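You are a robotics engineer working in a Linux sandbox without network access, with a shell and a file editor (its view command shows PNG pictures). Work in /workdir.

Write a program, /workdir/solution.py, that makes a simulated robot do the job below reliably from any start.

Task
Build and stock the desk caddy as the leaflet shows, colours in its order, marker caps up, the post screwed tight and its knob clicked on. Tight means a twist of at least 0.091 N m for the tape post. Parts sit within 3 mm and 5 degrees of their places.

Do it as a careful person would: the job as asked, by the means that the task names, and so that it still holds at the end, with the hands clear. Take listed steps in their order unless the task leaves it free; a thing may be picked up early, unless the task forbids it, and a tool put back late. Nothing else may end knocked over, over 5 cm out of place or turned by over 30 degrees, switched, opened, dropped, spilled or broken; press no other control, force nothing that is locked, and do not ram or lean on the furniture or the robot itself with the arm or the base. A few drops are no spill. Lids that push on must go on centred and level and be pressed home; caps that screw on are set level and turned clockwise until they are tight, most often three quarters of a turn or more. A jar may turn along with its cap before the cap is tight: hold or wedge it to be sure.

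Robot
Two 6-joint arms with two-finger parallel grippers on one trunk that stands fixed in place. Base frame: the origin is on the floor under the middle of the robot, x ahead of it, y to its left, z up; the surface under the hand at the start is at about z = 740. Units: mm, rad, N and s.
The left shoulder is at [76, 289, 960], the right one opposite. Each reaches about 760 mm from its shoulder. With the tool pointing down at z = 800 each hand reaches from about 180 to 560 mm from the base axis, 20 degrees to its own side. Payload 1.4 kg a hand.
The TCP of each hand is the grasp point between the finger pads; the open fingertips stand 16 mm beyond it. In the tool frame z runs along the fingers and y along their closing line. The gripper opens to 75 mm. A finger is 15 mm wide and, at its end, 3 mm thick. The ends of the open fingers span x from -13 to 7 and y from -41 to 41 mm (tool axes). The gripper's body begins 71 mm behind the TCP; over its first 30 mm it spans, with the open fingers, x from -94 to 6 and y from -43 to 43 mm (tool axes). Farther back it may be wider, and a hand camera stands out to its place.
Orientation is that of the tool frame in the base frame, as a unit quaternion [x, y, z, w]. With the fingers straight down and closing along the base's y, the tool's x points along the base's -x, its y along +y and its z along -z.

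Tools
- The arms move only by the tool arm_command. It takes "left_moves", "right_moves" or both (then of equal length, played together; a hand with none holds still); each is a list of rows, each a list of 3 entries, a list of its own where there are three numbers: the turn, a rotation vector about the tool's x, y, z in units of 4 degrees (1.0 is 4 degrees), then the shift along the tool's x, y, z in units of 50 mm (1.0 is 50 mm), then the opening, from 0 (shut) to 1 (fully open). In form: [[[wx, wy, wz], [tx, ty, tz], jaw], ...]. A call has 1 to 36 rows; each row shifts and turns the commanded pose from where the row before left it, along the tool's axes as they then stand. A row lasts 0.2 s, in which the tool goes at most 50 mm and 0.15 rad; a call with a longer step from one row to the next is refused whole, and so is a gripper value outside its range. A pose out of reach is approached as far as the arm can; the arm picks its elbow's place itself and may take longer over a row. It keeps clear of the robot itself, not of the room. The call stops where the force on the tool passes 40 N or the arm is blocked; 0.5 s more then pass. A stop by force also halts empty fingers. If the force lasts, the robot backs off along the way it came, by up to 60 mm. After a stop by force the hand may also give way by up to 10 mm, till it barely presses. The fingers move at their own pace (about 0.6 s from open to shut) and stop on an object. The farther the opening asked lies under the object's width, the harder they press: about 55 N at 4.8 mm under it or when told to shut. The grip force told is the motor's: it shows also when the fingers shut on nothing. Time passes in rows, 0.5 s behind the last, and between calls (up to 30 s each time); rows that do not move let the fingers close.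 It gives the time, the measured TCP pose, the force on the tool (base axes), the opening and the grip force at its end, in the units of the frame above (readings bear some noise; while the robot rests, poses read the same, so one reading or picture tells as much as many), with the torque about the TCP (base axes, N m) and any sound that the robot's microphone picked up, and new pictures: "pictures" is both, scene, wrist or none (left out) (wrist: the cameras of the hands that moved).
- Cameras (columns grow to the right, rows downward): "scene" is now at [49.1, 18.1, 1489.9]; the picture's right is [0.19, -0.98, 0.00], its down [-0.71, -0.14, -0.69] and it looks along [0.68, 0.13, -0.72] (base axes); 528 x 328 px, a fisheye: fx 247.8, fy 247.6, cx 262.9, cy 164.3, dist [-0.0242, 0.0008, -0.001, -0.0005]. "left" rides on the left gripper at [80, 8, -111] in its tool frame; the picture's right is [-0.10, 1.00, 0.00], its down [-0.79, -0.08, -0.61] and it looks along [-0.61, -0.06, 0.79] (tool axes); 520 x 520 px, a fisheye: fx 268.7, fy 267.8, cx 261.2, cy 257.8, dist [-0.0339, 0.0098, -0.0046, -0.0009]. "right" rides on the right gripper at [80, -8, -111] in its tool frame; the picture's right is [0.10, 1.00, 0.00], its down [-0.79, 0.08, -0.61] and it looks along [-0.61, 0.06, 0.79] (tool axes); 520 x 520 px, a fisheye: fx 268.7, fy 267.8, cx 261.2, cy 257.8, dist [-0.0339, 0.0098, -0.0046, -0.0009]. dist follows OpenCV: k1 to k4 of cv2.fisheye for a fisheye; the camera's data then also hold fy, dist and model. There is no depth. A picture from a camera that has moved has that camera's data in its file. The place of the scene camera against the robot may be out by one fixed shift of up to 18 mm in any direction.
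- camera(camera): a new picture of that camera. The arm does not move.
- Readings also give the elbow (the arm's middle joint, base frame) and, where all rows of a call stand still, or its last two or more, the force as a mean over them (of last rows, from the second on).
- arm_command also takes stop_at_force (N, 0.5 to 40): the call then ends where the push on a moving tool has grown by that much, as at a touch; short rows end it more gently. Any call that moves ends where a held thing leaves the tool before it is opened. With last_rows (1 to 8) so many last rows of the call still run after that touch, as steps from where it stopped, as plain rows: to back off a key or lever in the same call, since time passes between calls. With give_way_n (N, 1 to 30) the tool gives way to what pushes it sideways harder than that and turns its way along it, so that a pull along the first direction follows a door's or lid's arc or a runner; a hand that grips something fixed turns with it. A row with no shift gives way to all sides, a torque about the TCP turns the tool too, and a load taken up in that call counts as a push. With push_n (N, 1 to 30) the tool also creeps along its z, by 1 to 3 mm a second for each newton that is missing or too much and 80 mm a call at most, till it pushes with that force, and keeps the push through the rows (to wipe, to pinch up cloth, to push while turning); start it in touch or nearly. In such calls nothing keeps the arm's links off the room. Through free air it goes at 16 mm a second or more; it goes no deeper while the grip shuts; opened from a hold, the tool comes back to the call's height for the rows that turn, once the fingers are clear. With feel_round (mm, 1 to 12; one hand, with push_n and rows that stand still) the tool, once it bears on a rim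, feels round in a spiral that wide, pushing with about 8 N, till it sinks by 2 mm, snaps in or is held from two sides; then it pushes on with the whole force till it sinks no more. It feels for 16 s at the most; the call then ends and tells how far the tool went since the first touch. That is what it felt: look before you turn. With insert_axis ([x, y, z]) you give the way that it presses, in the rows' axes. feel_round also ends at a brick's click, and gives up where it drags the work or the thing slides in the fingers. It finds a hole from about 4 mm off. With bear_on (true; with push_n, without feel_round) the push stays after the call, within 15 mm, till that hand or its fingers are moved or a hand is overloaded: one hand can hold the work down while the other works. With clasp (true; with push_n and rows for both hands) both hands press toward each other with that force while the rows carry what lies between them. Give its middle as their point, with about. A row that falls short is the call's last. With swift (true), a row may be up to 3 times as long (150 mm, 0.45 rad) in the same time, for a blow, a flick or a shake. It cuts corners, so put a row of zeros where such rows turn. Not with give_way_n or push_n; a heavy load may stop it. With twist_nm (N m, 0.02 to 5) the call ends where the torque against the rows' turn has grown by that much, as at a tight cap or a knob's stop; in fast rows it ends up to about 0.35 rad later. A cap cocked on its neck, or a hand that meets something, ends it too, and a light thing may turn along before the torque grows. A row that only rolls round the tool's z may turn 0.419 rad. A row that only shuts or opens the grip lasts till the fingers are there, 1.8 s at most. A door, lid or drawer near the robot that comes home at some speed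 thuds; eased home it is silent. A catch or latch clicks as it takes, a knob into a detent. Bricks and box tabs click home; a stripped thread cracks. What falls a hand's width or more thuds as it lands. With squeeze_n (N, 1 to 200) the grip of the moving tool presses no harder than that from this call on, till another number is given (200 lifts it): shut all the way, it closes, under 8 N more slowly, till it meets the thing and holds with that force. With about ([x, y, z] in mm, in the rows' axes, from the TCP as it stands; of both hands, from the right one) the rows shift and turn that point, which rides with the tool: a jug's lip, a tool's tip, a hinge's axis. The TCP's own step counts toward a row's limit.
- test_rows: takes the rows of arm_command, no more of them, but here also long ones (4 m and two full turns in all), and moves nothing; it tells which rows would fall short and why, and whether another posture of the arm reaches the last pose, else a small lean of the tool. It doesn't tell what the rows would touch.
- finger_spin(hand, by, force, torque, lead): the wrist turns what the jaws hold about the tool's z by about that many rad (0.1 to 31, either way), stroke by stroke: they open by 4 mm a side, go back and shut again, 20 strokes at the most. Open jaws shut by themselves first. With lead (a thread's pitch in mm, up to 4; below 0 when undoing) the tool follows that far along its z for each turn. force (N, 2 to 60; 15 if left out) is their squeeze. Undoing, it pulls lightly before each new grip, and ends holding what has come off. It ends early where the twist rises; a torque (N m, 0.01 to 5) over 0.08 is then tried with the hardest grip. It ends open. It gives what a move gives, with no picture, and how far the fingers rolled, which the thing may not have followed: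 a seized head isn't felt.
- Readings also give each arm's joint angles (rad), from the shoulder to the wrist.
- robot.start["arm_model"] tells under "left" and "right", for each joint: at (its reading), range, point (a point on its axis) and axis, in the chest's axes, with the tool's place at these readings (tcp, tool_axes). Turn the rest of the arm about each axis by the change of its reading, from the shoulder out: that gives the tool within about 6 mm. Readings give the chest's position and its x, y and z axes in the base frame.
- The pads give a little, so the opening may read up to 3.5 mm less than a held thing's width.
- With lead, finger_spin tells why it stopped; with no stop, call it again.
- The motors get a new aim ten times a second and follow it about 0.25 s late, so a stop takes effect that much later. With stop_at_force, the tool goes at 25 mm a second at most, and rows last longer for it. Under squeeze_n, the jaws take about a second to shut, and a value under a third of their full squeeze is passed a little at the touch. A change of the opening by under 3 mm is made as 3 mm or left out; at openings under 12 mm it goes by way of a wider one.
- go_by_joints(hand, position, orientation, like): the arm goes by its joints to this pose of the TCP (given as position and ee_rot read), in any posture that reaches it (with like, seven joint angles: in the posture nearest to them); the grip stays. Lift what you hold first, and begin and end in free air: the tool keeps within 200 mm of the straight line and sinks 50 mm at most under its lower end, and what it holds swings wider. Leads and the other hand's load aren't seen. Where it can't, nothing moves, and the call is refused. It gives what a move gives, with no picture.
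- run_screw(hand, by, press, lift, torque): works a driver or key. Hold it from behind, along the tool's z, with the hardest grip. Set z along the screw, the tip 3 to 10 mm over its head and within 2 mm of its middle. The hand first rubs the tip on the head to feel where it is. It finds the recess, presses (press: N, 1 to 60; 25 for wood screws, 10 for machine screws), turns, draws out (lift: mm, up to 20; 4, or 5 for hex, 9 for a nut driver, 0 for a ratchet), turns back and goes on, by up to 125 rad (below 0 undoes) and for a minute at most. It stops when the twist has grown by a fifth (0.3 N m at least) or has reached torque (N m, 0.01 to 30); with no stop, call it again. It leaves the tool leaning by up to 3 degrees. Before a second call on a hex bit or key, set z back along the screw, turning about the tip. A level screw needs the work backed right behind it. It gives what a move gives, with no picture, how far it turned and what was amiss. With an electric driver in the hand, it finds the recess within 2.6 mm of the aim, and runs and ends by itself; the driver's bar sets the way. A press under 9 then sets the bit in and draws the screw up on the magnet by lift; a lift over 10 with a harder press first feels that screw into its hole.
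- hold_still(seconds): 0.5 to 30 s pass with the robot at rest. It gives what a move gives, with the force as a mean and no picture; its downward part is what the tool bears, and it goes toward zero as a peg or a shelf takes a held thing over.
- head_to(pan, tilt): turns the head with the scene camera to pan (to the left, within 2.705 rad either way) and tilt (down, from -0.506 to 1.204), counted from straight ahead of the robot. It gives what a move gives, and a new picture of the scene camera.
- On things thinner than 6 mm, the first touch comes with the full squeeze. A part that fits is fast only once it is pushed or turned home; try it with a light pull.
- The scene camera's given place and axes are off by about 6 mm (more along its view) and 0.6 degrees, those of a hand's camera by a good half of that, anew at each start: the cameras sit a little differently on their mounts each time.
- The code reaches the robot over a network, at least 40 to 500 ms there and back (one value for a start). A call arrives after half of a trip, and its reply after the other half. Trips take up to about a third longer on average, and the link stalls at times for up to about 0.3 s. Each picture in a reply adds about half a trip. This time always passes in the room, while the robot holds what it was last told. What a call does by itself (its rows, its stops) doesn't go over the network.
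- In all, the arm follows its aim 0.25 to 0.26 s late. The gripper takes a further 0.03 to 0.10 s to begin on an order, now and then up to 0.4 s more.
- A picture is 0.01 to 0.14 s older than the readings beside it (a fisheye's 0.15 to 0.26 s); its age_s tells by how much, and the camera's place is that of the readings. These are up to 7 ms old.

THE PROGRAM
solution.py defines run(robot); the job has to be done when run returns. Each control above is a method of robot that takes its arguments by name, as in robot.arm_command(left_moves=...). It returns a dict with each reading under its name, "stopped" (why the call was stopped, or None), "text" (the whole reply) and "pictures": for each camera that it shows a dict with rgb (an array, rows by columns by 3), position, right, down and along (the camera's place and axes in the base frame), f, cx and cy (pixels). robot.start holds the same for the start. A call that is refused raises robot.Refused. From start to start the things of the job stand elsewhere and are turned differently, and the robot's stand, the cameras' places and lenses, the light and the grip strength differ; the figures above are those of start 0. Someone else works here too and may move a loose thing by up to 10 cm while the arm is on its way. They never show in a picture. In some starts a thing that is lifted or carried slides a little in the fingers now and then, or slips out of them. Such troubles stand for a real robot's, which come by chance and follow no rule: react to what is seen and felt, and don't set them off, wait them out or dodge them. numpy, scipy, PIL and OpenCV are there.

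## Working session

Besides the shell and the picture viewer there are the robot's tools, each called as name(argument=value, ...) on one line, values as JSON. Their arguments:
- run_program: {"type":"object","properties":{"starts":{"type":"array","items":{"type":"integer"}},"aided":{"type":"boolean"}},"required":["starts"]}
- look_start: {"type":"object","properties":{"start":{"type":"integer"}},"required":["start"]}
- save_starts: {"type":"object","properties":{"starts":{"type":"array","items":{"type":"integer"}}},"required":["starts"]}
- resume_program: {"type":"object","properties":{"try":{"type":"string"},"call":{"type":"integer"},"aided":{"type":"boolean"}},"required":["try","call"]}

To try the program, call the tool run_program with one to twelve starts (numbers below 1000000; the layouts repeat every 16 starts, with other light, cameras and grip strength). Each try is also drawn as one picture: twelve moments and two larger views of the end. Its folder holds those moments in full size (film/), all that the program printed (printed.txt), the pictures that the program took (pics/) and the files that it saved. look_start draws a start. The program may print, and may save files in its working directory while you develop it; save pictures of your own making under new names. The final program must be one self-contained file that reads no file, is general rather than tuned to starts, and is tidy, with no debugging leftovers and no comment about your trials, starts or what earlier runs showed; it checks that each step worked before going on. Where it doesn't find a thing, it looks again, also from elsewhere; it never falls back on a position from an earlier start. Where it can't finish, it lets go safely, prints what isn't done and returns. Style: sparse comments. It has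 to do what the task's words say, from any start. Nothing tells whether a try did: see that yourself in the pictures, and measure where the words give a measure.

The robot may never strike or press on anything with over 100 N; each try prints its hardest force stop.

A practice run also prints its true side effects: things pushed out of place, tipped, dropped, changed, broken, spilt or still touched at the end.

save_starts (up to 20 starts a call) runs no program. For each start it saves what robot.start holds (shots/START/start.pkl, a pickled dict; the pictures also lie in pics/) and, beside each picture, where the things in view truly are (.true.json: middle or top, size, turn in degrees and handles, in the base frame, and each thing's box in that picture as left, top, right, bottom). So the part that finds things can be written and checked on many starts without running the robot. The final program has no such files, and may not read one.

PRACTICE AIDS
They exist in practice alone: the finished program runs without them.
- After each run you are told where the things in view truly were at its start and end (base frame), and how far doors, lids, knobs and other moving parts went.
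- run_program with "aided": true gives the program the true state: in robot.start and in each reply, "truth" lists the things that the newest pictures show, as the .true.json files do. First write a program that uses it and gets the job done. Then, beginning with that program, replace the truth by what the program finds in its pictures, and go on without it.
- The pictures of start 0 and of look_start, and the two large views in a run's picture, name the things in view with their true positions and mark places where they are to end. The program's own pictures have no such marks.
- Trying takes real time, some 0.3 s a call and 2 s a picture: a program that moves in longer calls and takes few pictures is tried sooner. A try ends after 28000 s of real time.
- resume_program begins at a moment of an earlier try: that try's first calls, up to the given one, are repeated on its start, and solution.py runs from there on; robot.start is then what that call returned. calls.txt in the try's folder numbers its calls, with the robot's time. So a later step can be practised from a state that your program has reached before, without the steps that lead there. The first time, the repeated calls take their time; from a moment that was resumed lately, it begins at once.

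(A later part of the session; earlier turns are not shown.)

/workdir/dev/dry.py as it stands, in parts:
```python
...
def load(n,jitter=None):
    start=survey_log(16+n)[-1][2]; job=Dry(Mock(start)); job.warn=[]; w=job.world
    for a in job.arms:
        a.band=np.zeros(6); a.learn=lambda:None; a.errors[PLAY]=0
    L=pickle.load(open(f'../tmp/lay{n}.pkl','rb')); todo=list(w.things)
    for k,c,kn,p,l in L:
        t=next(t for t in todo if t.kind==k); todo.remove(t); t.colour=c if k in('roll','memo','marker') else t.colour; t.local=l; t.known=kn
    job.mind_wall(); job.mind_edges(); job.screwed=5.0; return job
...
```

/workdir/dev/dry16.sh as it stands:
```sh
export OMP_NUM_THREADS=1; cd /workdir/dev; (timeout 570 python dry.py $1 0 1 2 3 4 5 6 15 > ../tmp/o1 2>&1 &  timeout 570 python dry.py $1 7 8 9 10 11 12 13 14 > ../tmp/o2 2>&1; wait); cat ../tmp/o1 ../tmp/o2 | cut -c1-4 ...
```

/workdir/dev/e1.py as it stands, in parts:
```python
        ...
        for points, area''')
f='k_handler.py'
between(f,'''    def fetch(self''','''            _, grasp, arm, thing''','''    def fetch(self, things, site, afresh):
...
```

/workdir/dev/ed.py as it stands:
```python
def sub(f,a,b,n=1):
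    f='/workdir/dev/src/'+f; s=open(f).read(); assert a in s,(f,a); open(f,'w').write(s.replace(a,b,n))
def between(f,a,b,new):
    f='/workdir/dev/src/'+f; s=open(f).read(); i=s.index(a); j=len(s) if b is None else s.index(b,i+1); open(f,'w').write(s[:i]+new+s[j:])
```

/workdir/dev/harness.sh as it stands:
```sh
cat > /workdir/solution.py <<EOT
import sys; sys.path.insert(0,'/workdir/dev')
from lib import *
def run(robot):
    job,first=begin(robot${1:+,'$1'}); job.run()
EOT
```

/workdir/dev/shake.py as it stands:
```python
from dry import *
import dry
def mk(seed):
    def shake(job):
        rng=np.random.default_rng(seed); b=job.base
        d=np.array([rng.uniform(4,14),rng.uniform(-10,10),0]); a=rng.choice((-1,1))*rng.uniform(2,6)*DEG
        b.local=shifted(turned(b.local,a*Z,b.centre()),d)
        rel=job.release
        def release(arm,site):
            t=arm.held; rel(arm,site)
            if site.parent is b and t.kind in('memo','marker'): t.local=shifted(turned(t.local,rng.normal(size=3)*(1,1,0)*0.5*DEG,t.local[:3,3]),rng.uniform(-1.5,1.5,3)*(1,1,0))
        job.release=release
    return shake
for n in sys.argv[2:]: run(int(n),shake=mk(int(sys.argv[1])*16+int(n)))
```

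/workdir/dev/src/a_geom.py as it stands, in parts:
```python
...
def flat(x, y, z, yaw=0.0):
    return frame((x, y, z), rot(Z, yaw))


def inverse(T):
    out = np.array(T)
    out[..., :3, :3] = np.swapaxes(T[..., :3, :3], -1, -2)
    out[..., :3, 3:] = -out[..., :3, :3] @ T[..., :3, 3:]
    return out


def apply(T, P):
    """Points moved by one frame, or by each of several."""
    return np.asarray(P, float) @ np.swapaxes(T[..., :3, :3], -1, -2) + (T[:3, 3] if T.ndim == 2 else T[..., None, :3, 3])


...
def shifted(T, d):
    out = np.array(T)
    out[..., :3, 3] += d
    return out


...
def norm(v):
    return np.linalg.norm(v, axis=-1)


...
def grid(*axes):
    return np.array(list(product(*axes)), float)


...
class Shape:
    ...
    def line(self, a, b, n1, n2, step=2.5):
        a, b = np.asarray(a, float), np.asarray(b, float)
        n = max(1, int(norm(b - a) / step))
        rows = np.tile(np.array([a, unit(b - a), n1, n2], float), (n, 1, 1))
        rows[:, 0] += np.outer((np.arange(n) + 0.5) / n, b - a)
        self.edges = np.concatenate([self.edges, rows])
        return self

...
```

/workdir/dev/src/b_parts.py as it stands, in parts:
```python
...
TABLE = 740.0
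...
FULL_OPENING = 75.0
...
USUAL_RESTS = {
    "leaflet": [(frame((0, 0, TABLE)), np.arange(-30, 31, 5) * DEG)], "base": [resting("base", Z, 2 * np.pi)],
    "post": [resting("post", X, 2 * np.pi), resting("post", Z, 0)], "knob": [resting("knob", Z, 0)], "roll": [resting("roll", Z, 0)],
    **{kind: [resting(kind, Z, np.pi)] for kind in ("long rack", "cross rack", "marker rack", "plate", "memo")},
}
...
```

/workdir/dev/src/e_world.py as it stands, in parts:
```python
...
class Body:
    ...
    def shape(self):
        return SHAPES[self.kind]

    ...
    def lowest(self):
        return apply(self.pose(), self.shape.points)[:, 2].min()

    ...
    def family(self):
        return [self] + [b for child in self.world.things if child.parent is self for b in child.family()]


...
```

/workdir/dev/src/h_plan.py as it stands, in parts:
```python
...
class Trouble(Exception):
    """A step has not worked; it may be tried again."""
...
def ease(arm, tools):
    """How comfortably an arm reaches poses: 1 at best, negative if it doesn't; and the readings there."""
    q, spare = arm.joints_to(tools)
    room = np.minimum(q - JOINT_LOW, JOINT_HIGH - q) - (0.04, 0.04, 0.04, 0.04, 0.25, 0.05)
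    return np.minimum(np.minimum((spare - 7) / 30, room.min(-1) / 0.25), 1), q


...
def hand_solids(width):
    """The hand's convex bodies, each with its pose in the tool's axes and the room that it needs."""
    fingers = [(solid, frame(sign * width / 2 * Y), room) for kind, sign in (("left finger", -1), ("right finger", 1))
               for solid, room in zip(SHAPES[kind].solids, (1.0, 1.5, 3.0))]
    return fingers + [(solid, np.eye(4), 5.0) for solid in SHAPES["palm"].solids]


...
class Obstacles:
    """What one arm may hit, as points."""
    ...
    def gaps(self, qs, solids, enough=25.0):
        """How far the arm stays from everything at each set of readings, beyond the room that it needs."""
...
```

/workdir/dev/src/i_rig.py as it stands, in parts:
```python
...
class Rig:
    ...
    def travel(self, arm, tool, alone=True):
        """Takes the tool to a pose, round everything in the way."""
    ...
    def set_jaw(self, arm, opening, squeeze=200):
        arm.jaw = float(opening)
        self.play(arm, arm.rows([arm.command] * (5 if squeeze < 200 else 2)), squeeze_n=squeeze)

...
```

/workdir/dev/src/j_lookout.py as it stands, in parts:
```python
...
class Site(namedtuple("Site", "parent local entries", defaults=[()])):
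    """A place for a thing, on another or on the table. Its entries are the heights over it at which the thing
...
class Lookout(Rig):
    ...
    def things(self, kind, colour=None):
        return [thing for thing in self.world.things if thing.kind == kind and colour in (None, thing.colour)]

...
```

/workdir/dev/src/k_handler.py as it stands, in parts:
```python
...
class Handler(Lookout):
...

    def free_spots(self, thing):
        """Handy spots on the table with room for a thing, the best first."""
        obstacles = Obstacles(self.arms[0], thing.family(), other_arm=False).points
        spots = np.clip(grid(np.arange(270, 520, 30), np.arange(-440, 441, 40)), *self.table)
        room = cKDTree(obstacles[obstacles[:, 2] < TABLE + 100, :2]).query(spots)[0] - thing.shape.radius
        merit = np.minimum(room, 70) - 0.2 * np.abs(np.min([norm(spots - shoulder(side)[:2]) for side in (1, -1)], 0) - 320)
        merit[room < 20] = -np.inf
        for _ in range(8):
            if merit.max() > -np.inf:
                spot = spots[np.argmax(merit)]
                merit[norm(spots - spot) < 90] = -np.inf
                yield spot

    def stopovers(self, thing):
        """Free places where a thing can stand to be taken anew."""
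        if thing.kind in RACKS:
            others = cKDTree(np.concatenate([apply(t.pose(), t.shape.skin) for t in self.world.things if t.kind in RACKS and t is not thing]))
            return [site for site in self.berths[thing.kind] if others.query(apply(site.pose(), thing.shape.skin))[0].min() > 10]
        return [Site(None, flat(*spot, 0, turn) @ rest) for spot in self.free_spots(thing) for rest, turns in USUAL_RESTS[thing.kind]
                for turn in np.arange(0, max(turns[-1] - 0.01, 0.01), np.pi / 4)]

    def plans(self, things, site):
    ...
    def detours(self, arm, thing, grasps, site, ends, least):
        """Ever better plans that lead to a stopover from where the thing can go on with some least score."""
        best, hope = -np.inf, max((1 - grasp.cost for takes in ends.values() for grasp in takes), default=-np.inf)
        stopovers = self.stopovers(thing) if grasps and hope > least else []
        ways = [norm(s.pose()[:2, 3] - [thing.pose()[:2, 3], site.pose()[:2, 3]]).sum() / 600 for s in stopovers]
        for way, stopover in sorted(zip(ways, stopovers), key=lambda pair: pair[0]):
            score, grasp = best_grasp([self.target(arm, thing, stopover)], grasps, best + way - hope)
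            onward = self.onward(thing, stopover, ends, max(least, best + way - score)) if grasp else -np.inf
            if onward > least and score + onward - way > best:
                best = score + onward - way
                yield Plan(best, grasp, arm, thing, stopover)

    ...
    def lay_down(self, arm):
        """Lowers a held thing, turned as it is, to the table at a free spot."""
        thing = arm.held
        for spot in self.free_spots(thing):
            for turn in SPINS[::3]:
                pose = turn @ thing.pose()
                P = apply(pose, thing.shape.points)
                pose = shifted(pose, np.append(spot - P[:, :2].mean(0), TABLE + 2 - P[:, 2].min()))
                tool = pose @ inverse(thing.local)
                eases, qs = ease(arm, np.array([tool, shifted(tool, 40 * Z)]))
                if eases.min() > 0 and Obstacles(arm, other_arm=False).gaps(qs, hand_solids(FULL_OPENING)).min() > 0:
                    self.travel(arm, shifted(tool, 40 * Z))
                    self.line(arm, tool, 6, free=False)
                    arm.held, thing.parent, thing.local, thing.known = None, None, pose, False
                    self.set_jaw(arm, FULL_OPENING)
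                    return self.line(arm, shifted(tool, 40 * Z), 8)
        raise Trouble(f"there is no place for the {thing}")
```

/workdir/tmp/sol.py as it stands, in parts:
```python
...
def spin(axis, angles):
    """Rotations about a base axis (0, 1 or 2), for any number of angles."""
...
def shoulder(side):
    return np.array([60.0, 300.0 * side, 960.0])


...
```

View /workdir/tmp/a.png

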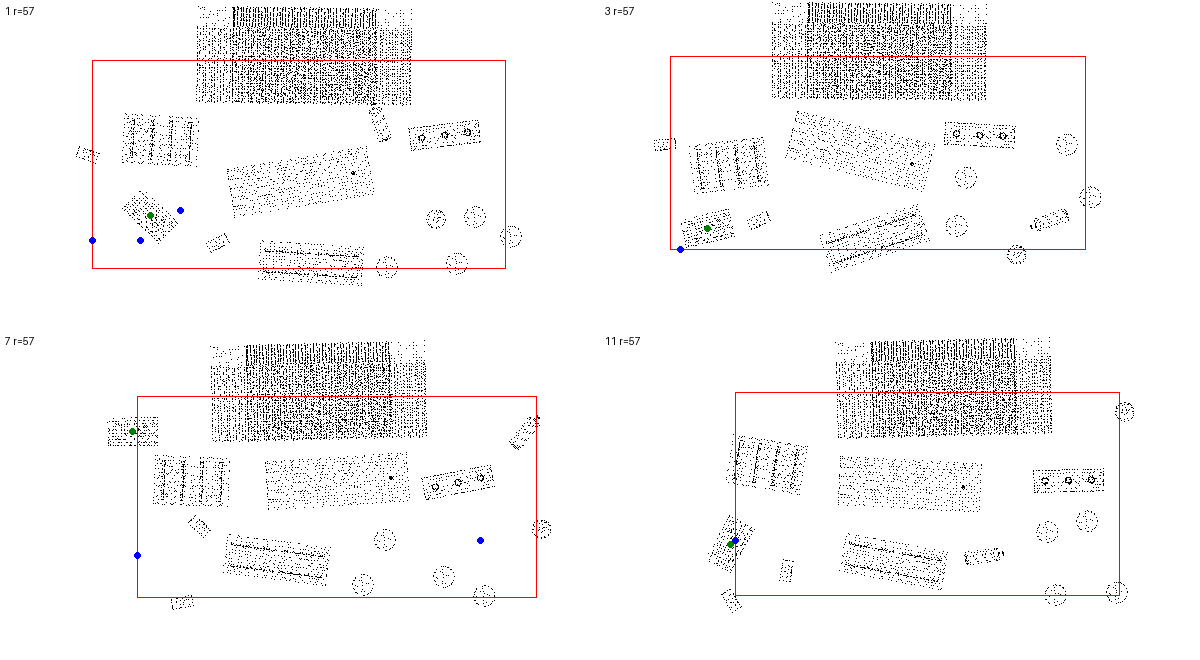

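```bash
cd /workdir/dev; cp -r src old/src_047b; grep -n "USUAL_RESTS" -A8 src/b_parts.py src/g_search.py | head -60; grep -n "class Obstacles" -A48 src/h_plan.py; grep -n "class Shape" -A40 src/*.py | head -70; grep -n "^def flat" -A5 src/a_geom.py;  grep -n "^def shifted" -A8 src/a_geom.py
```

```text
src/b_parts.py:166:USUAL_RESTS = {
src/b_parts.py-167-    "leaflet": [(frame((0, 0, TABLE)), np.arange(-30, 31, 5) * DEG)], "base": [resting("base", Z, 2 * np.pi)],
src/b_parts.py-168-    "post": [resting("post", X, 2 * np.pi), resting("post", Z, 0)], "knob": [resting("knob", Z, 0)], "roll": [resting("roll", Z, 0)],
src/b_parts.py-169-    **{kind: [resting(kind, Z, np.pi)] for kind in ("long rack", "cross rack", "marker rack", "plate", "memo")},
src/b_parts.py-170-}
src/b_parts.py-171-OTHER_RESTS = {
src/b_parts.py-172-    "long wall": [resting("long wall", Y, 2 * np.pi), resting("long wall", Z, np.pi)],
src/b_parts.py-173-    "cross wall": [resting("cross wall", Y, 2 * np.pi), resting("cross wall", Z, np.pi)],
src/b_parts.py-174-    "plate": [resting("plate", -Z, np.pi), resting("plate", Y, 2 * np.pi)], "marker": [resting("marker", X, 2 * np.pi)],
--
src/g_search.py:128:        poses = self.candidates(things[0], USUAL_RESTS[things[0].kind], WORK_AREA, 4 + 3 * len(things))
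src/g_search.py-129-        rated = [(self.support(things[0], pose), pose, ON_TABLE) for pose in poses]
src/g_search.py-130-        things[0].known = False
src/g_search.py-131-        self.assign(things, rated)
src/g_search.py-132-
src/g_search.py-133-    def unexplained(self, picture):
src/g_search.py-134-        """A picture without the edges of the known things."""
src/g_search.py-135-        mask, picture = np.ones(picture.rgb.shape[:2], np.uint8), copy(picture)
src/g_search.py-136-        for o in self.world.outlines(picture, self.world.present()):
--
src/g_search.py:156:        thing.known, rests = True, USUAL_RESTS.get(thing.kind, []) + OTHER_RESTS.get(thing.kind, [])
src/g_search.py-157-        rated = [(self.support(thing, pose), pose, ASLANT) for pose in poses]
src/g_search.py-158-        on_table = [self.merit(thing, pose, self.pictures, [loose(3, 0, 0, 2)])[2] for pose in self.candidates(thing, rests, area, 5)]
src/g_search.py-159-        rated += [(self.support(thing, pose), pose, ON_TABLE) for pose in on_table]
src/g_search.py-160-        if thing.kind in GRASPS:
src/g_search.py-161-            raised = [pose for height, part in self.ledges(thing, area)
src/g_search.py-162-                      for pose in self.candidates(thing, [(shifted(rest, height * Z), turns) for rest, turns in rests], part, 3)]
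src/g_search.py-163-            for pose in on_table + raised + near_poses:
src/g_search.py-164-                pose = self.merit(thing, pose, self.pictures, np.outer((1, 0.7, 0.4, 0.15), loose(6, 6, 7, 4)))[2]
103:class Obstacles:
104-    """What one arm may hit, as points."""
105-
106-    def __init__(self, arm, without=(), more=(), other_arm=True):
107-        self.arm, world = arm, arm.world
108-        holders = (None,) + (tuple(a for a in world.arms if a is not arm) if other_arm else ())
109-        clouds = [apply(t.pose(), t.shape.skin) for t in world.things if t.root().parent in holders and t not in without]
110-        clouds += [apply(pose, solid.coat) for other in holders[1:] for _, solid, pose in other.solids()]
111-        self.points = np.concatenate([[-1e3 * X], *clouds, *more])
112-        self.tree = cKDTree(self.points)
113-
114-    def room_gap(self, P):
115-        return np.minimum(P[..., 2] - TABLE, self.arm.world.back_wall - P[..., 0])
116-
117-    def gaps(self, qs, solids, enough=25.0):
118-        """How far the arm stays from everything at each set of readings, beyond the room that it needs."""
119-        arm = self.arm
120-        tools, balls, (readings, joints, _) = arm.true_pose(qs), arm.balls(qs), linkage(arm.side, qs)
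121-        gaps = np.min([self.tree.query(balls)[0], self.room_gap(balls), mast_gap(balls)], (0, 2)) - BALL_RADIUS - 5
122-        gaps = np.minimum(np.minimum(gaps, enough), trunk_gap(arm.side, joints[:, 4]) - 65 - arm.berth)
123-        for solid, local, room in solids:
124-            near = trunk_gap(arm.side, apply(readings @ local, solid.centre[None])[:, 0]) - solid.radius - arm.berth < gaps
125-            gaps[near] = np.minimum(gaps[near], trunk_gap(arm.side, apply(readings[near] @ local, solid.coat)).min(1) - arm.berth)
126-            poses = tools @ local
127-            gaps = np.minimum(gaps, self.room_gap(apply(poses, solid.points)).min(1) - room)
128-            centres = apply(poses, solid.centre[None])[:, 0]
129-            for i in np.flatnonzero(self.tree.query(centres)[0] - solid.radius - room < gaps):
130-                near = self.points[self.tree.query_ball_point(centres[i], solid.radius + room + max(gaps[i], 0))]
131-                gaps[i] = min(gaps[i], solid.distance(apply(inverse(poses[i]), near)).min(initial=np.inf) - room)
132-        return gaps
133-
134-
135-def joint_line(arm, a, b, stride=35.0):
136-    """Readings from a (left out) to b, each a row's way from the last."""
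137-    tools = linkage(arm.side, np.linspace(a, b, 9))[0]
138-    steps = np.array([twist(inverse(A) @ B) for A, B in zip(tools, tools[1:])])
139-    count = int(8 * max(norm(steps[:, :3]).max() / stride, norm(steps[:, 3:]).max() / (stride / 290))) + 1
140-    return np.linspace(a, b, count + 1)[1:]
141-
142-
143-def plan_path(arm, goal, solids):
144-    """Readings that lead from the present ones to a goal in a wide berth, or None."""
145-    obstacles, rng, start = Obstacles(arm), arm.world.rng, arm.angles()
146-    ends = np.array([start, goal])
147-    at_ends, end_points = np.minimum(obstacles.gaps(ends, solids), 12), arm.true_pose(ends)[:, :3, 3]
148-
149-    def raised(q, height):
150-        tool = arm.true_pose(q)
151-        inward = unit((shoulder(arm.side) - tool[:3, 3]) * (1, 1, 0))
src/a_geom.py:167:class Shape:
src/a_geom.py-168-    """A part as its sharp edges, its curved faces, spots of its colour and the convex bodies that fill it."""
src/a_geom.py-169-
src/a_geom.py-170-    def __init__(self):
src/a_geom.py-171-        self.edges, self.creases = np.zeros((2, 0, 4, 3))
src/a_geom.py-172-        self.curved = np.zeros((0, 4))
src/a_geom.py-173-        self.spots = np.zeros((0, 2, 3))
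src/a_geom.py-174-        self.solids = []
src/a_geom.py-175-
src/a_geom.py-176-    def line(self, a, b, n1, n2, step=2.5):
src/a_geom.py-177-        a, b = np.asarray(a, float), np.asarray(b, float)
src/a_geom.py-178-        n = max(1, int(norm(b - a) / step))
src/a_geom.py-179-        rows = np.tile(np.array([a, unit(b - a), n1, n2], float), (n, 1, 1))
src/a_geom.py-180-        rows[:, 0] += np.outer((np.arange(n) + 0.5) / n, b - a)
src/a_geom.py-181-        self.edges = np.concatenate([self.edges, rows])
src/a_geom.py-182-        return self
src/a_geom.py-183-
src/a_geom.py-184-    def prism(self, outline, lo, hi, axes=(X, Y, Z), hole=False):
src/a_geom.py-185-        """Edges of a counter-clockwise outline in the first two axes, drawn out along the third."""
src/a_geom.py-186-        u, v, w = axes
src/a_geom.py-187-        P = np.array([a * u + b * v for a, b in outline])
src/a_geom.py-188-        out = [np.cross(unit(b - a), np.cross(u, v)) for a, b in zip(P, np.roll(P, -1, 0))]
src/a_geom.py-189-        for i, (a, b) in enumerate(zip(P, np.roll(P, -1, 0))):
src/a_geom.py-190-            self.line(a + hi * w, b + hi * w, w, -out[i] if hole else out[i])
src/a_geom.py-191-            if not hole:
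src/a_geom.py-192-                self.line(a + lo * w, b + lo * w, -w, out[i])
src/a_geom.py-193-                if out[i] @ out[i - 1] < 0.8:
src/a_geom.py-194-                    self.line(a + lo * w, a + hi * w, out[i], out[i - 1])
src/a_geom.py-195-        return self
src/a_geom.py-196-
src/a_geom.py-197-    def fill(self, points):
src/a_geom.py-198-        self.solids.append(Solid(points))
src/a_geom.py-199-        return self
src/a_geom.py-200-
src/a_geom.py-201-    def box(self, lo, hi):
src/a_geom.py-202-        return self.prism(rectangle(lo, hi), lo[2], hi[2]).fill(corners(lo, hi))
src/a_geom.py-203-
src/a_geom.py-204-    def circle(self, radius, z, up, x=0.0, hole=False):
src/a_geom.py-205-        out = spokes(max(12, int(3 * radius)))
src/a_geom.py-206-        rows = np.stack([radius * out + (x, 0, z), np.cross(Z, out), 0 * out + up * Z, -out if hole else out], 1)
src/a_geom.py-207-        self.edges = np.concatenate([self.edges, rows])
36:def flat(x, y, z, yaw=0.0):
37-    return frame((x, y, z), rot(Z, yaw))
38-
39-
40-def inverse(T):
41-    out = np.array(T)
67:def shifted(T, d):
68-    out = np.array(T)
69-    out[..., :3, 3] += d
70-    return out
71-
72-
73-def turned(T, w, about):
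74-    R = rot(w, 1.0)
75-    return frame(about + R @ (T[:3, 3] - about), R @ T[:3, :3])
```

```bash
cd /workdir/dev; cat > _e.py <<'EOF'
from ed import *
between('k_handler.py','    def free_spots(self, thing):','    def stopovers(self, thing):','''    def on_free_spots(self, thing, poses):
        """Some poses of a thing, moved to handy spots on the table where they have room, the best first."""
        others = Obstacles(self.arms[0], thing.family(), other_arm=False).points
        others = cKDTree(others[others[:, 2] < TABLE + 100, :2])
        spots = np.clip(grid(np.arange(270, 520, 15), np.arange(-440, 441, 20)), *self.table)
        room = others.query(spots)[0] - thing.shape.radius
        merit = np.minimum(room, 70) - 0.2 * np.abs(np.min([norm(spots - shoulder(side)[:2]) for side in (1, -1)], 0) - 320)
        merit[room < 20 - 0.4 * thing.shape.radius] = -np.inf
        for _ in range(8):
            if merit.max() > -np.inf:
                spot = spots[np.argmax(merit)]
                merit[norm(spots - spot) < 90] = -np.inf
                for pose in poses:
                    pose = shifted(pose, np.append(spot - apply(pose, thing.shape.centre)[:2], 0))
                    if others.query(apply(pose, thing.shape.skin)[:, :2])[0].min() > 20:
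                        yield pose

''')
sub('k_handler.py','''        return [Site(None, flat(*spot, 0, turn) @ rest) for spot in self.free_spots(thing) for rest, turns in USUAL_RESTS[thing.kind]
                for turn in np.arange(0, max(turns[-1] - 0.01, 0.01), np.pi / 4)]
''','''        poses = [spin(2, turn) @ rest for rest, turns in USUAL_RESTS[thing.kind] for turn in np.arange(0, max(turns[-1] - 0.01, 0.01), np.pi / 4)]
        return [Site(None, pose) for pose in self.on_free_spots(thing, poses)]
''')
between('k_handler.py','        for spot in self.free_spots(thing):\n            for turn in SPINS[::3]:','        raise Trouble(f"there is no place for','''        for pose in self.on_free_spots(thing, SPINS[::3] @ shifted(thing.pose(), (TABLE + 2 - thing.lowest()) * Z)):
            tool = pose @ inverse(thing.local)
            eases, qs = ease(arm, np.array([tool, shifted(tool, 40 * Z)]))
            if eases.min() > 0 and Obstacles(arm, other_arm=False).gaps(qs, hand_solids(FULL_OPENING)).min() > 0:
                self.travel(arm, shifted(tool, 40 * Z))
                self.line(arm, tool, 6, free=False)
                arm.held, thing.parent, thing.local, thing.known = None, None, pose, False
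                self.set_jaw(arm, FULL_OPENING)
                return self.line(arm, shifted(tool, 40 * Z), 8)
''')
EOF
python _e.py; grep -n "^def spin" -A8 src/a_geom.py; grep -n "^SPINS" src/*.py; grep -n "def lowest" -A3 src/*.py; grep -n "def resting" -A10 src/b_parts.py; grep -n "self.centre\b" src/a_geom.py; grep -n "def centre" -A3 src/*.py; cat lib.py | head -30
```

```text
src/h_plan.py:4:SPINS = np.array([flat(0, 0, 0, a) for a in np.arange(24) * np.pi / 12])
src/e_world.py:37:    def lowest(self):
src/e_world.py-38-        return apply(self.pose(), self.shape.points)[:, 2].min()
src/e_world.py-39-
src/e_world.py-40-    def jacobian(self):
158:def resting(kind, up, period):
159-    """The pose of a part that rests on the table at the origin with one of its axes up, and the turns to try."""
160-    shape = SHAPES[kind]
161-    R = np.eye(3) if up[2] > 0.5 else rot(X, np.pi) if up[2] < -0.5 else rot(np.cross(up, Z), np.pi / 2)
162-    place = -R @ shape.centre * (1, 1, 0) + (TABLE - (shape.points @ R[2]).min()) * Z
163-    return frame(place, R), np.arange(0, period + 1e-6, (6 if shape.radius > 80 else 12) * DEG)
164-
165-
166-USUAL_RESTS = {
167-    "leaflet": [(frame((0, 0, TABLE)), np.arange(-30, 31, 5) * DEG)], "base": [resting("base", Z, 2 * np.pi)],
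168-    "post": [resting("post", X, 2 * np.pi), resting("post", Z, 0)], "knob": [resting("knob", Z, 0)], "roll": [resting("roll", Z, 0)],
133:        self.centre = (self.points.min(0) + self.points.max(0)) / 2
134:        self.radius = norm(self.points - self.centre).max()
268:        return norm(self.points - self.centre).max()
src/a_geom.py:263:    def centre(self):
src/a_geom.py-264-        return (self.points.min(0) + self.points.max(0)) / 2
src/a_geom.py-265-
src/a_geom.py-266-    @cached_property
--
src/e_world.py:34:    def centre(self):
src/e_world.py-35-        return apply(self.pose(), self.shape.centre)
src/e_world.py-36-
src/e_world.py-37-    def lowest(self):
import sys,glob,pickle,time,os
sys.path.insert(0,'/workdir/dev')
for _f in sorted(glob.glob('/workdir/dev/src/*.py')): exec(compile(open(_f).read(),_f,'exec'))
from PIL import Image
np.set_printoptions(precision=2,suppress=True,linewidth=200)
def save(im,path): Image.fromarray(np.clip(np.asarray(im),0,255).astype(np.uint8)).save(path)
def tile(ims,n):
    ims=list(ims); h=max(i.shape[0] for i in ims); w=max(i.shape[1] for i in ims)
    ims=[np.pad(i,((0,h-i.shape[0]),(0,w-i.shape[1]),(0,0))) for i in ims]
    while len(ims)%n: ims.append(ims[0]*0)
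    return np.vstack([np.hstack(ims[i:i+n]) for i in range(0,len(ims),n)])
def survey_log(s): return pickle.load(open(glob.glob(f'/workdir/runs/01[01]_start{s}')[0]+'/log.pkl','rb'))
def draw(world,pic,bodies=None,k=2,gam=0.7,box=None,col=(255,0,0)):
    im=cv2.resize((255*(pic.rgb/255.)**gam).astype(np.uint8),None,fx=k,fy=k,interpolation=cv2.INTER_CUBIC)
    if bodies is None:
        bodies=world.present()+[f for a in world.arms if a.camera is pic.camera for f in a.fingers]
    for o in (world.outlines(pic,bodies) if bodies else []):
        for u in (o.uv+.5)*k-.5: cv2.circle(im,(int(round(u[0])),int(round(u[1]))),1 if k>3 else 0,col,-1)
    if box is not None: im=im[max(0,int(box[1]*k)):int(box[3]*k),max(0,int(box[0]*k)):int(box[2]*k)]
    return np.ascontiguousarray(np.rot90(im,2)) if pic.rgb.shape[0]==520 else im
def yaw_of(T): return np.arctan2(T[1,0],T[0,0])
def truth_of(r):
    T={}
    for t in r.get('truth',[]): T.setdefault(t['name'],[]).append(t)
    return T
def tpose(ts,z=740):
    c=np.mean([t['centre'] for t in ts],0); return flat(c[0],c[1],z,ts[0]['yaw']*DEG)
# ---- dev harness
LOG={'f':None,'n':0,'calls':0}
def note(*a):
```

```bash
cd /workdir/dev; cat > _e.py <<'EOF'
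from ed import *
sub('k_handler.py','poses = [spin(2, turn) @ rest for rest, turns in USUAL_RESTS[thing.kind] for turn in np.arange(0, max(turns[-1] - 0.01, 0.01), np.pi / 4)]','poses = [turn @ rest for rest, turns in USUAL_RESTS[thing.kind] for turn in SPINS[:max(round(turns[-1] / (15 * DEG)), 1):3]]')
EOF
python _e.py; cat > _t.py <<'EOF'
from dry import *
for k in ('plate','post','memo','roll','knob'): print(k,[(turns[-1]/DEG,len(SPINS[:max(round(turns[-1] / (15 * DEG)), 1):3])) for rest,turns in USUAL_RESTS[k]])
for n in range(16):
    job=load(n); t=time.time()
    print(n,[len(job.stopovers(job.things(k)[0])) for k in ('plate','post','memo','roll','knob')],time.time()-t)
EOF
OMP_NUM_THREADS=1 python _t.py; bash dry16.sh
```

```text
plate [(np.float64(180.00000000000003), 4)]
post [(np.float64(360.00000000000006), 8), (np.float64(0.0), 1)]
memo [(np.float64(180.00000000000003), 4)]
roll [(np.float64(0.0), 1)]
knob [(np.float64(0.0), 1)]
0 [17, 40, 28, 6, 6] 0.45877933502197266
1 [22, 66, 32, 8, 8] 0.1422414779663086
2 [11, 51, 20, 6, 8] 0.11326956748962402
3 [9, 44, 20, 8, 7] 0.1110227108001709
4 [14, 50, 12, 6, 5] 0.11031246185302734
5 [16, 69, 32, 7, 8] 0.12662291526794434
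6 [6, 43, 24, 7, 6] 0.10777044296264648
7 [11, 53, 32, 7, 7] 0.12756967544555664
8 [6, 51, 32, 7, 7] 0.12441444396972656
9 [14, 72, 32, 8, 8] 0.13852906227111816
10 [4, 44, 24, 6, 7] 0.10549664497375488
11 [7, 56, 28, 7, 7] 0.113616943359375
12 [11, 50, 32, 8, 7] 0.12500858306884766
13 [6, 30, 24, 5, 6] 0.10606122016906738
14 [12, 38, 12, 6, 7] 0.10530996322631836
15 [9, 39, 20, 6, 6] 0.11367106437683105
0 31s poR1.4/100* roR0.9/10
1 21s poR2.7/119*
2 29s poR2.3/80*
3 19s loR0.4/50 plL0.1/19 meL0.7/40 maR0.8/50
4 34s poR2.6/80* roR1.3/45*
5 13s
6 12s roR1.0/45
15 18s
7 33s loL0.7/50 crL2.6/10* plL-0.7/19* poR1.2/119* meR0.8/40
8 48s poR1.5/100*
9 12s maR1.0/50
10 35s loL1.0/19 loL0.9/29 poR2.4/80*
11 14s loR1.0/50 plL0.9/19
12 14s
13 26s poR3.3/50*
14 16s
```

```bash
cd /workdir/dev; OMP_NUM_THREADS=1 python dry.py 7 v | grep -a "plan" | cut -c1-200; (OMP_NUM_THREADS=1 timeout 500 python shake.py 1 1 3 7 11 4 8 > ../tmp/o1 2>&1 & OMP_NUM_THREADS=1 timeout 500 python shake.py 2 7 3 11 1 10 0 13 > ../tmp/o2 2>&1; wait); cat ../tmp/o1 ../tmp/o2 | cut -c1-300
```

```text
[0] plan long wall left 0.74 lean 50.00 (-2.4 0.0 48.3) None 
[0] plan long wall right 1.53 lean 30.00 (6.5 0.0 49.9) None 
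[0] plan cross wall left 1.59 lean 30.00 (-3.5 0.0 61.1) None 
[0] plan cross wall left 1.43 lean 40.00 (-4.5 0.0 60.4) None 
[0] plan cross wall left 1.43 lean 40.00 (-4.5 0.0 60.4) None 
[0] plan cross wall left 2.62 lean 10.00 (-1.2 0.0 61.9) (394.1 -5.4 744.1) 
[0] plan cross wall right 1.66 lean 20.00 (-2.4 0.0 61.6) None 
[0] plan plate left -0.73 lean 20.00 (2.4 0.0 22.6) (390.0 324.3 740.0) 
[0] plan plate left -3.41 lean 50.00 (-35.4 0.0 20.5) (435.0 -280.0 740.0) 
[0] plan plate right 1.42 lean 20.00 (2.4 0.0 22.6) None 
[0] plan post right 1.25 lean 120.00 (-6.1 0.0 20.5) (420.0 -341.4 753.2) 
[0] plan post right 1.43 lean 60.00 (-6.1 0.0 55.5) None 
[0] plan purple roll right 1.63 lean 20.00 (-2.4 0.0 20.1) None 
[0] plan orange roll right 1.63 lean 20.00 (-2.4 0.0 20.1) None 
[0] plan black roll right 1.63 lean 20.00 (-2.4 0.0 20.1) None 
[0] plan white roll right 1.79 lean 10.00 (1.2 0.0 18.4) None 
[0] plan knob right 1.86 lean 10.00 (1.2 0.0 17.9) None 
[0] plan yellow memo left 1.30 lean 45.00 (-4.9 0.0 75.9) None 
[0] plan pink memo right 0.83 lean 40.00 (0.0 4.5 81.4) None 
[0] plan red marker right 1.44 lean 40.00 (-4.5 0.0 113.4) None 
[0] plan blue marker right 1.59 lean 30.00 (-3.5 0.0 114.1) None 
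[0] plan green marker right 1.59 lean 30.00 (-3.5 0.0 114.1) None 
1 24s poR2.7/119*
3 26s loR0.3/50 plL-0.8/10* plL-1.6/45* plR0.4/45 meL0.7/40 maR0.4/50
7 37s loR0.5/50 crL2.6/10* plL-1.7/10* poR1.2/119*
11 15s loL0.7/50 crL0.9/45 plL0.5/19
4 32s poR2.6/80* roR1.3/45*
8 48s poR1.5/100*
7 32s loL0.8/50 crL2.6/10* plL-0.8/19* plR0.9/19 poR1.2/119*
3 18s loR-1.4/50 plL0.9/19 meL0.7/40 maR0.7/50 U-0.23 U-0.23 U-0.23 U-0.22 U-0.23 U-0.23
11 15s loL0.9/50 crL0.7/50 plL0.4/45
1 21s poR2.7/119*
10 30s poR2.4/80*
0 31s poR1.4/100* roR0.9/10
13 24s poR3.3/50*
```

```bash
cd /workdir/dev; sed -n 1,102p src/h_plan.py; sed -n 170,310p src/h_plan.py
```

```text
# ---------------------------------------------------------------- clearance, paths and grasps

PAD, BACK_OFF = np.array([0.0, 0, 7]), 45.0
SPINS = np.array([flat(0, 0, 0, a) for a in np.arange(24) * np.pi / 12])
SYMMETRIES = {"long wall": SPINS[:1], "cross wall": SPINS[::12], "plate": SPINS[::12], "memo": SPINS[::12], "base": SPINS[:1],
              "post": SPINS, "knob": SPINS, "roll": SPINS, "marker": SPINS}
Grasp = namedtuple("Grasp", "tool width opening cost slack skew", defaults=[0.0, np.zeros(3)])
Reach = namedtuple("Reach", "score tool symmetry")
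Meeting = namedtuple("Meeting", "score given taken symmetry pose")


class Trouble(Exception):
    """A step has not worked; it may be tried again."""


def pinches(closing, up, width, spare, points, leans, flips=(1,), lean_cost=0.5):
    """Grasps across an axis at some points (x, y, z and a cost), leaning about that axis by so many degrees."""
    grasps = []
    for (*point, cost), lean, flip in product(points, leans, flips):
        z, y = rot(closing, lean * DEG) @ -up, flip * closing
        R = np.array([np.cross(y, z), y, z]).T
        grasps.append(Grasp(frame(point - R @ PAD, R), width, min(FULL_OPENING, width + spare), cost + lean_cost * min(abs(lean) / 45, 1.5) ** 1.5))
    return grasps


def awkward(grasps, variants):
    """Grasps for tight spots: shallower, with another opening, less room, or askew by some degrees about the thing's axes."""
    return [g._replace(tool=g.tool @ frame(-back * Z), opening=opening, slack=slack, skew=sign * np.multiply(skew, DEG),
                       cost=g.cost + 0.5 + norm(skew) / 40 + back / 15 + slack / 3)
            for g, (back, opening, skew), slack in product(grasps, variants, (0.0, 3.0)) for sign in (1, -1)[:1 + any(skew)]]


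def by_the_edges(height, places):
    """Grasps for a wall that lies flat, with the very tips of the fingers."""
    return [grasp._replace(slack=slack, cost=grasp.cost + slack / 3) for side, slack in product((1, -1), (2.0, 5.0)) for grasp in pinches(
        Z, side * Y, height, 16, [(x, 7.6 * side, height / 2, 0) for x in places], range(-45, 46, 15), (1, -1), 1.0)]


def before_shutting(grasp):
    """The tool's pose against the thing at first; a thing that is taken askew turns as the jaws shut."""
    return turned(grasp.tool, grasp.skew, apply(grasp.tool, PAD)) if grasp.skew.any() else grasp.tool


LEANS, ALL_ROUND, SQUARE = [*range(-50, 51, 10), -45, 45], [*range(-180, 180, 10), -135, -45, 45, 135], (0, 0, 0)
GRASPS = {
    "long wall": pinches(Y, Z, 5, 20, [(x, 0, WALL_TOP - 13, abs(x) / 60) for x in (-38, -6, 3, 15, 30, 50)], LEANS, (1, -1)),
    "cross wall": pinches(Y, Z, 5, 18, [(0, 0, 55, 0), (-13, 0, 54, 0.3), (13, 0, 54, 0.3)], LEANS),
    "plate": pinches(Y, Z, 55.4, 20, [(x, 0, 16, abs(x) / 50) for x in (-30, -15, 0, 15, 30)], LEANS, lean_cost=0.8),
    "memo": pinches(Y, Z, 41.6, 24, [(0, 0, 71, 0)], LEANS) + pinches(X, Z, 20.7, 24, [(0, 0, 71, 0.2), (0, 0, 76, 0.6)], LEANS),
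    "post": pinches(Y, Z, 2 * POST_RADIUS, 24, [(0, 0, z, 0) for z in (24, 38, 52)], ALL_ROUND, lean_cost=0.2),
    "knob": pinches(Y, Z, 2 * KNOB_RADIUS, 24, [(0, 0, 11, 0), (0, 0, 12, 0.1), (0, 0, 13.5, 0.3)], LEANS),
    "roll": pinches(Y, Z, 42, 24, [(0, 0, 11.5, 0), (0, 0, 13.5, 0.2)], LEANS),
    "marker": pinches(Y, Z, 2 * MARKER_RADIUS, 20, [(0, 0, 108, 0), (0, 0, 92, 0.3), (0, 0, 78, 0.6)], LEANS),
}
AWKWARD = {
    "long wall": by_the_edges(WALL_TOP, (-38, -8, 15, 40)),
    "cross wall": by_the_edges(65.8, (-12, 0, 12)),
    "plate": awkward(GRASPS["plate"], [(0, 75, (roll, 0, yaw)) for yaw in (0, 12, 24) for roll in (0, 7, -7)[:2 + bool(yaw)]])
    + awkward(pinches(Y, Z, 55.4, 0, [(x, 0, z, 0) for x, z in ((-30, 5), (0, 5), (30, 5), (-35, 11), (35, 11))], ALL_ROUND), [(0, 75, SQUARE)]),
    "memo": [grasp for axis, width in ((Y, 41.6), (X, 20.7)) for grasp in awkward(
        pinches(axis, Z, width, 0, [(0, 0, z, 0) for z in (20, 45, 68)], ALL_ROUND), [(back, width + 20, SQUARE) for back in (0, 4)])],
    "post": awkward(GRASPS["post"], [(5, 41, SQUARE), (0, 52, 15 * X), (5, 48, 15 * X), (4, 60, 30 * X)]),
    "knob": awkward(pinches(Y, Z, 2 * KNOB_RADIUS, 0, [(0, 0, z, 0) for z in (7, 12)], ALL_ROUND), [(0, 55, SQUARE), (4, 49, SQUARE), (4, 49, 7 * Z)]),
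    "roll": awkward(pinches(Y, Z, 42, 0, [(0, 0, z, 0) for z in (8, 12.5)], ALL_ROUND), [(0, 60, SQUARE), (4, 53, SQUARE), (4, 53, 7 * Z)]),
    "marker": awkward(pinches(Y, Z, 2 * MARKER_RADIUS, 0, [(0, 0, z, 0) for z in (45, 70, 98)], ALL_ROUND), [(back, 30, SQUARE) for back in (4, 6.5)]),
}
GRASPS = {kind: grasps + [grasp._replace(slack=2.5, cost=grasp.cost + 1.4) for grasp in grasps] for kind, grasps in GRASPS.items()}
SCREWING = pinches(Y, Z, 2 * POST_RADIUS, 24, [(0, 0, 52, 0)], range(-40, 41, 10), lean_cost=1.5)


def ease(arm, tools):
    """How comfortably an arm reaches poses: 1 at best, negative if it doesn't; and the readings there."""
    q, spare = arm.joints_to(tools)
    room = np.minimum(q - JOINT_LOW, JOINT_HIGH - q) - (0.04, 0.04, 0.04, 0.04, 0.25, 0.05)
    return np.minimum(np.minimum((spare - 7) / 30, room.min(-1) / 0.25), 1), q


def mast_gap(P):
    return norm(P[..., :2] - MAST) - 70


def trunk_gap(side, P):
    """How far points are from the robot's deck and mast and from the arm's own shoulder."""
    beyond = np.stack([P[..., 0], np.abs(P[..., 1]), P[..., 2]], -1) - DECK_CORNER
    return np.min([norm(np.maximum(beyond, 0)) + np.minimum(beyond.max(-1), 0), mast_gap(P), norm(P[..., :2] - shoulder(side)[:2]) - 68], 0)


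def in_view(arm, tool, point):
    return not DECK.hides(apply(tool, arm.camera.local[:3, 3]), point[None], 5.0)[0]


def hand_solids(width):
    """The hand's convex bodies, each with its pose in the tool's axes and the room that it needs."""
    fingers = [(solid, frame(sign * width / 2 * Y), room) for kind, sign in (("left finger", -1), ("right finger", 1))
               for solid, room in zip(SHAPES[kind].solids, (1.0, 1.5, 3.0))]
    return fingers + [(solid, np.eye(4), 5.0) for solid in SHAPES["palm"].solids]


def carried(thing, local):
    return [(solid, local, 0.0) for solid in thing.shape.solids]


            out, back = escape(start, urge), escape(goal, urge)[::-1]
            for a, b in heights:
                yield [*out, raised(out[-1], a), raised(back[0], b), *back]
            for _ in range(15):
                a, b = raised(out[-1], rng.uniform(0, 150)), raised(back[0], rng.uniform(0, 150))
                yield [*out, a, np.clip((a + b) / 2 + rng.normal(size=6) * 0.45, JOINT_LOW + 0.1, JOINT_HIGH - 0.1), b, *back]

    hand = np.concatenate([apply(local, solid.points) for solid, local, _ in solids])
    end_lows, least, best = apply(arm.true_pose(ends), hand)[..., 2].min(1), np.inf, None
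    for count, stops in enumerate(routes()):
        legs = [(a, b) for a, b in zip(stops, stops[1:]) if a is not b]
        fine = [joint_line(arm, a, b, 18.0) for a, b in legs]
        tools, gaps = arm.true_pose(np.concatenate(fine)), obstacles.gaps(np.concatenate(fine), solids)
        away, aside = (norm((tools[:, None, :3, 3] - end_points)[..., :n]) for n in (3, 2))
        too_low = np.minimum((end_lows + 0.8 * aside - 15).min(1), TABLE + 85) - apply(tools, hand)[..., 2].min(1)
        shortfall = max((np.minimum((at_ends - 1.5 + 0.2 * away).min(1), 22) - gaps).max(), 0.2 * too_low.max())
        if shortfall < least and (gaps > np.minimum((np.minimum(at_ends, 0.6 * at_ends) - 1.5 + 0.06 * away).min(1), 10)).all():
            rooms = [part.min() for part in np.split(gaps, np.cumsum([len(line) for line in fine])[:-1])]
            least, best = shortfall, np.concatenate([joint_line(arm, *leg, np.clip(14 + 2 * room, 14, 35)) for leg, room in zip(legs, rooms)])
        if least <= (0 if count < 15 else 6 if count < 31 else 1e3):
            break
    return best


class Station:
    """How one arm can have its hand on a thing that is at a certain pose, coming from above."""

    def __init__(self, arm, thing, pose, lift, spare=None):
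        self.arm, self.thing, self.pose, self.lift, self.spare = arm, thing, pose, lift, spare
        self.symmetries = SYMMETRIES[thing.kind]
        self.rated = {}

    @cached_property
    def obstacles(self):
        return Obstacles(self.arm, [self.thing], [apply(self.pose, self.thing.shape.skin)], other_arm=False)

    def eases(self, grasps):
        """For each grasp and each way round the ease of reaching, the readings from low to high, and the tool's pose."""
        tools = [before_shutting(grasp) if self.spare is None else grasp.tool for grasp in grasps]
        tools = self.pose @ self.symmetries @ np.array(tools)[:, None]
        down = tools[..., 2, 2] < -0.45
        eases, qs = np.full(down.shape, -1.0), np.zeros(down.shape + (3, 6))
        found, qs[down] = ease(self.arm, np.stack([shifted(tools[down], t * self.lift * Z) for t in (0, 0.5, 1)], 1))
        eases[down] = found.min(1) - 2 * (self.arm.mishaps_at(shifted(tools[down], self.lift * Z)) >= 2)
        return eases + [[grasp.slack / 20] for grasp in grasps], qs, tools

    def reach(self, grasp):
        """The best way to have a grasp here, or None."""
        if id(grasp) not in self.rated:
            (eases, qs, tools), best = (a[0] for a in self.eases([grasp])), None
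            solids = hand_solids(grasp.opening if self.spare is None else min(FULL_OPENING, grasp.width + self.spare))
            for i in np.argsort(-eases):
                if eases[i] <= 0 or (best and best.score >= eases[i] - 0.05):
                    break
                if all(self.obstacles.gaps(q[None], solids, 1.0)[0] > -grasp.slack for q in qs[i]):
                    hidden = not in_view(self.arm, tools[i], apply(self.pose, self.thing.shape.centre))
                    score = eases[i] - 0.08 * (6 - self.roominess(qs[i, :1], solids)) - 0.6 * hidden
                    if not best or score > best.score:
                        best = Reach(score, tools[i], self.symmetries[i])
            self.rated[id(grasp)] = (grasp, best)
        return self.rated[id(grasp)][1]

    def priced(self, grasps):
        """The grasps that can be had here, each the cheaper the better it suits."""
        usable = [grasp for grasp, eases in zip(grasps, self.eases(grasps)[0]) if eases.max() > 0 and self.reach(grasp)]
        return [grasp._replace(cost=grasp.cost - self.reach(grasp).score) for grasp in usable]

    def roominess(self, qs, solids):
        return self.obstacles.gaps(qs, solids[1:3] + solids[4:], 6.0)[0]


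def best_grasp(stations, grasps, beat=-np.inf):
    """The grasp that suits one arm best at all of its stations, with its score, if that beats a given one."""
    best = (-np.inf, None)
    if not grasps:
        return best
    eases = np.array([station.eases(grasps)[0].max(1) for station in stations])
    hopes = np.where(eases.min(0) > 0, eases.sum(0) - [grasp.cost for grasp in grasps], -np.inf)
    for i in np.argsort(-hopes):
        if hopes[i] <= max(best[0], beat):
            break
        if all(station.reach(grasps[i]) for station in stations):
            score = sum(station.reach(grasps[i]).score for station in stations) - grasps[i].cost
            best = max(best, (score, grasps[i]), key=lambda b: b[0])
    return best


def hands_apart(given, taken, tool):
    """The gap between two hands on one thing, the second with a pose in the first one's axes."""
    first = [apply(local, solid.coat) for width in (given.width, given.opening) for solid, local, _ in hand_solids(width)]
    P = apply(inverse(tool), np.concatenate(first))
    return min(solid.distance(P - local[:3, 3]).min() for width in (taken.width, taken.opening) for solid, local, _ in hand_solids(width))


def best_meeting(giver, thing, givens, taker, takens):
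    """The best pair of grasps, and a pose of the thing in the air, for passing it from one hand to the other; or None."""
    rng, pairs, best = giver.world.rng, [], None
    for given, taken in product(sorted(givens, key=lambda grasp: grasp.cost)[:40], takens):
        angles = np.arccos(np.clip((SYMMETRIES[thing.kind] @ taken.tool)[:, :3, 2] @ given.tool[:3, 2], -1, 1)) / DEG
        pairs += [(given.cost + taken.cost + abs(angle - 105) / 50 + rng.random() / 2, given, taken, symmetry)
                  for angle, symmetry in zip(angles, SYMMETRIES[thing.kind]) if 55 < angle < 170]
    stances = np.array([frame(rng.uniform((300, -70, 890), (520, 70, 1020)), rot(rng.uniform((-0.5, -1.2, -0.5), (0.5, 0.3, 0.5)), 1.0)) for _ in range(400)])
    obstacles = [Obstacles(arm, [thing], other_arm=False) for arm in (giver, taker)]
    for cost, given, taken, symmetry in sorted(pairs, key=lambda pair: pair[0])[:2500]:
        if best and best.score > 1.5 - cost:
            break
        tools = np.array([given.tool, symmetry @ taken.tool])
        up, left = -unit(tools[:, :3, 2].sum(0)), giver.side * unit(tools[1, :3, 2] - tools[0, :3, 2])
        poses = stances @ inverse(frame(tools[:, :3, 3].mean(0), np.array([np.cross(left, up), left, up]).T))
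        eases, qs = zip(*(ease(arm, poses @ np.array([tool, tool @ frame(-BACK_OFF * Z)])[:, None]) for arm, tool in zip((giver, taker), tools)))
        eases = np.min(eases, (0, 1))
        i = np.argmax(eases)
        if eases[i] > 0.15 and (gap := hands_apart(given, taken, inverse(tools[0]) @ tools[1])) > 3:
            solids = hand_solids(FULL_OPENING) + carried(thing, inverse(given.tool)), hand_solids(FULL_OPENING)
            score = eases[i] + min(gap, 10) / 10 - cost
            if (not best or score > best.score) and min(o.gaps(q[:, i], s).min() for o, q, s in zip(obstacles, qs, solids)) > 15:
                best = Meeting(score, given, taken, symmetry, poses[i])
    return best


def best_arc(arms, post):
    """The hand and the grasp with which a standing post is best turned, and the tool's poses about its foot, clockwise."""
    turns, options, foot = spin(2, -np.arange(0, 360, 5) * DEG), [], post.pose()[:3, 3]
    for arm in arms:
        obstacles = Obstacles(arm, [post], other_arm=False)
        for grasp in SCREWING:
            tools = np.array([frame(R=R) for R in turns]) @ grasp.tool
            eases, qs = ease(arm, shifted(tools, foot))
            eases[ease(arm, shifted(tools, foot + 35 * Z))[0] < 0] = 0
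            for i in np.flatnonzero(eases > 0.15):
                eases[i] *= obstacles.gaps(qs[i:i + 1], hand_solids(grasp.opening), 5.0)[0] > 3
            for first, count in product(range(len(turns)), (6, 9, 12, 15, 18, 21)):
                arc = (first + np.arange(count + 1)) % len(turns)
                if eases[arc].min() > 0.15:
                    options.append((np.log(count) + eases[arc].min() - grasp.cost, arm, grasp, tools[arc]))
    if not options:
        raise Trouble("no hand can turn the post")
    return max(options, key=lambda option: option[0])[1:]
```

```bash
cd /workdir/dev; cat > _e.py <<'EOF'
from ed import *
sub('k_handler.py','grasps, best + way - hope)','grasps, max(least - 1.2, best + way - hope))')
EOF
python _e.py; bash dry16.sh; (OMP_NUM_THREADS=1 timeout 300 python shake.py 1 3 7 11 > ../tmp/o1 2>&1 & OMP_NUM_THREADS=1 timeout 300 python shake.py 2 7 3 11  > ../tmp/o2 2>&1; wait); cat ../tmp/o1 ../tmp/o2 | cut -c1-300
```

```text
0 31s poR1.4/100* roR0.9/10
1 22s poR2.7/119*
2 29s poR2.3/80*
3 20s loR0.4/50 plL0.1/19 meL0.7/40 maR0.8/50
4 35s poR2.6/80* roR1.3/45*
5 13s
6 13s roR1.0/45
15 18s
7 32s loL0.7/50 crL2.6/10* plL-0.7/19* plL0.3/45 poR1.2/119* meR0.8/40
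8 49s poR1.5/100*
9 12s maR1.0/50
10 35s loL1.0/19 loL0.9/29 poR2.4/80*
11 14s loR1.0/50 plL0.9/19
12 15s
13 26s poR3.3/50*
14 16s
3 26s loR0.3/50 plL-0.8/10* plL-1.6/45* plR0.4/45 meL0.7/40 maR0.4/50
7 35s loR0.5/50 crL2.6/10* plL-1.7/10* plL-0.4/45 poR1.2/119*
11 15s loL0.7/50 crL0.9/45 plL0.5/19
7 31s loL0.8/50 crL2.6/10* plL-0.8/19* plL0.3/45 poR1.2/119*
3 19s loR-1.4/50 plL0.9/19 meL0.7/40 maR0.7/50 U-0.23 U-0.23 U-0.23 U-0.22 U-0.23 U-0.23
11 15s loL0.9/50 crL0.7/50 plL0.4/45
```

```bash
cd /workdir/dev; cat > _e.py <<'EOF'
from ed import *
sub('k_handler.py','''        merit = np.minimum(room, 70) - 0.2 *''','''        inside = np.minimum(spots - self.table[0], self.table[1] - spots).min(1)
        merit = np.minimum(room, 70) + np.minimum(inside, 30) - 0.2 *''')
EOF
python _e.py; bash dry16.sh;  OMP_NUM_THREADS=1 python dry.py 7 1 v | grep -a "plan" | grep -av None | cut -c1-200
```

```text
0 30s poR1.4/100* roR0.9/10
1 22s poR2.7/119*
2 27s poR2.3/80*
3 18s loR0.4/50 plL0.1/19 meL0.7/40 maR0.8/50
4 33s poR2.6/80* roR1.3/45*
5 12s
6 12s roR1.0/45
15 17s
7 31s loL0.7/50 crL2.6/10* plL-0.7/19* plL0.3/45 poR1.2/119* meR0.8/40
8 46s poR1.5/100*
9 11s maR1.0/50
10 33s loL1.0/19 loL0.9/29 poR2.4/80*
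11 13s loR1.0/50 plL0.9/19
12 14s
13 25s poR3.3/50*
14 16s
[0] plan cross wall left 2.62 lean 10.00 (-1.2 0.0 61.9) (394.1 -5.4 744.1) 
[0] plan plate left -0.70 lean 20.00 (2.4 0.0 22.6) (390.0 300.0 740.0) 
[0] plan post right 1.25 lean 120.00 (-6.1 0.0 20.5) (420.0 -341.4 753.2) 
[0] plan post right 2.69 lean 120.00 (-6.1 0.0 48.5) (480.0 -261.4 753.2) 
```

```bash
cd /workdir; bash dev/harness.sh; head -c 600 solution.py
```

```text
import sys; sys.path.insert(0,'/workdir/dev')
from lib import *
def run(robot):
    job,first=begin(robot); job.run()
```

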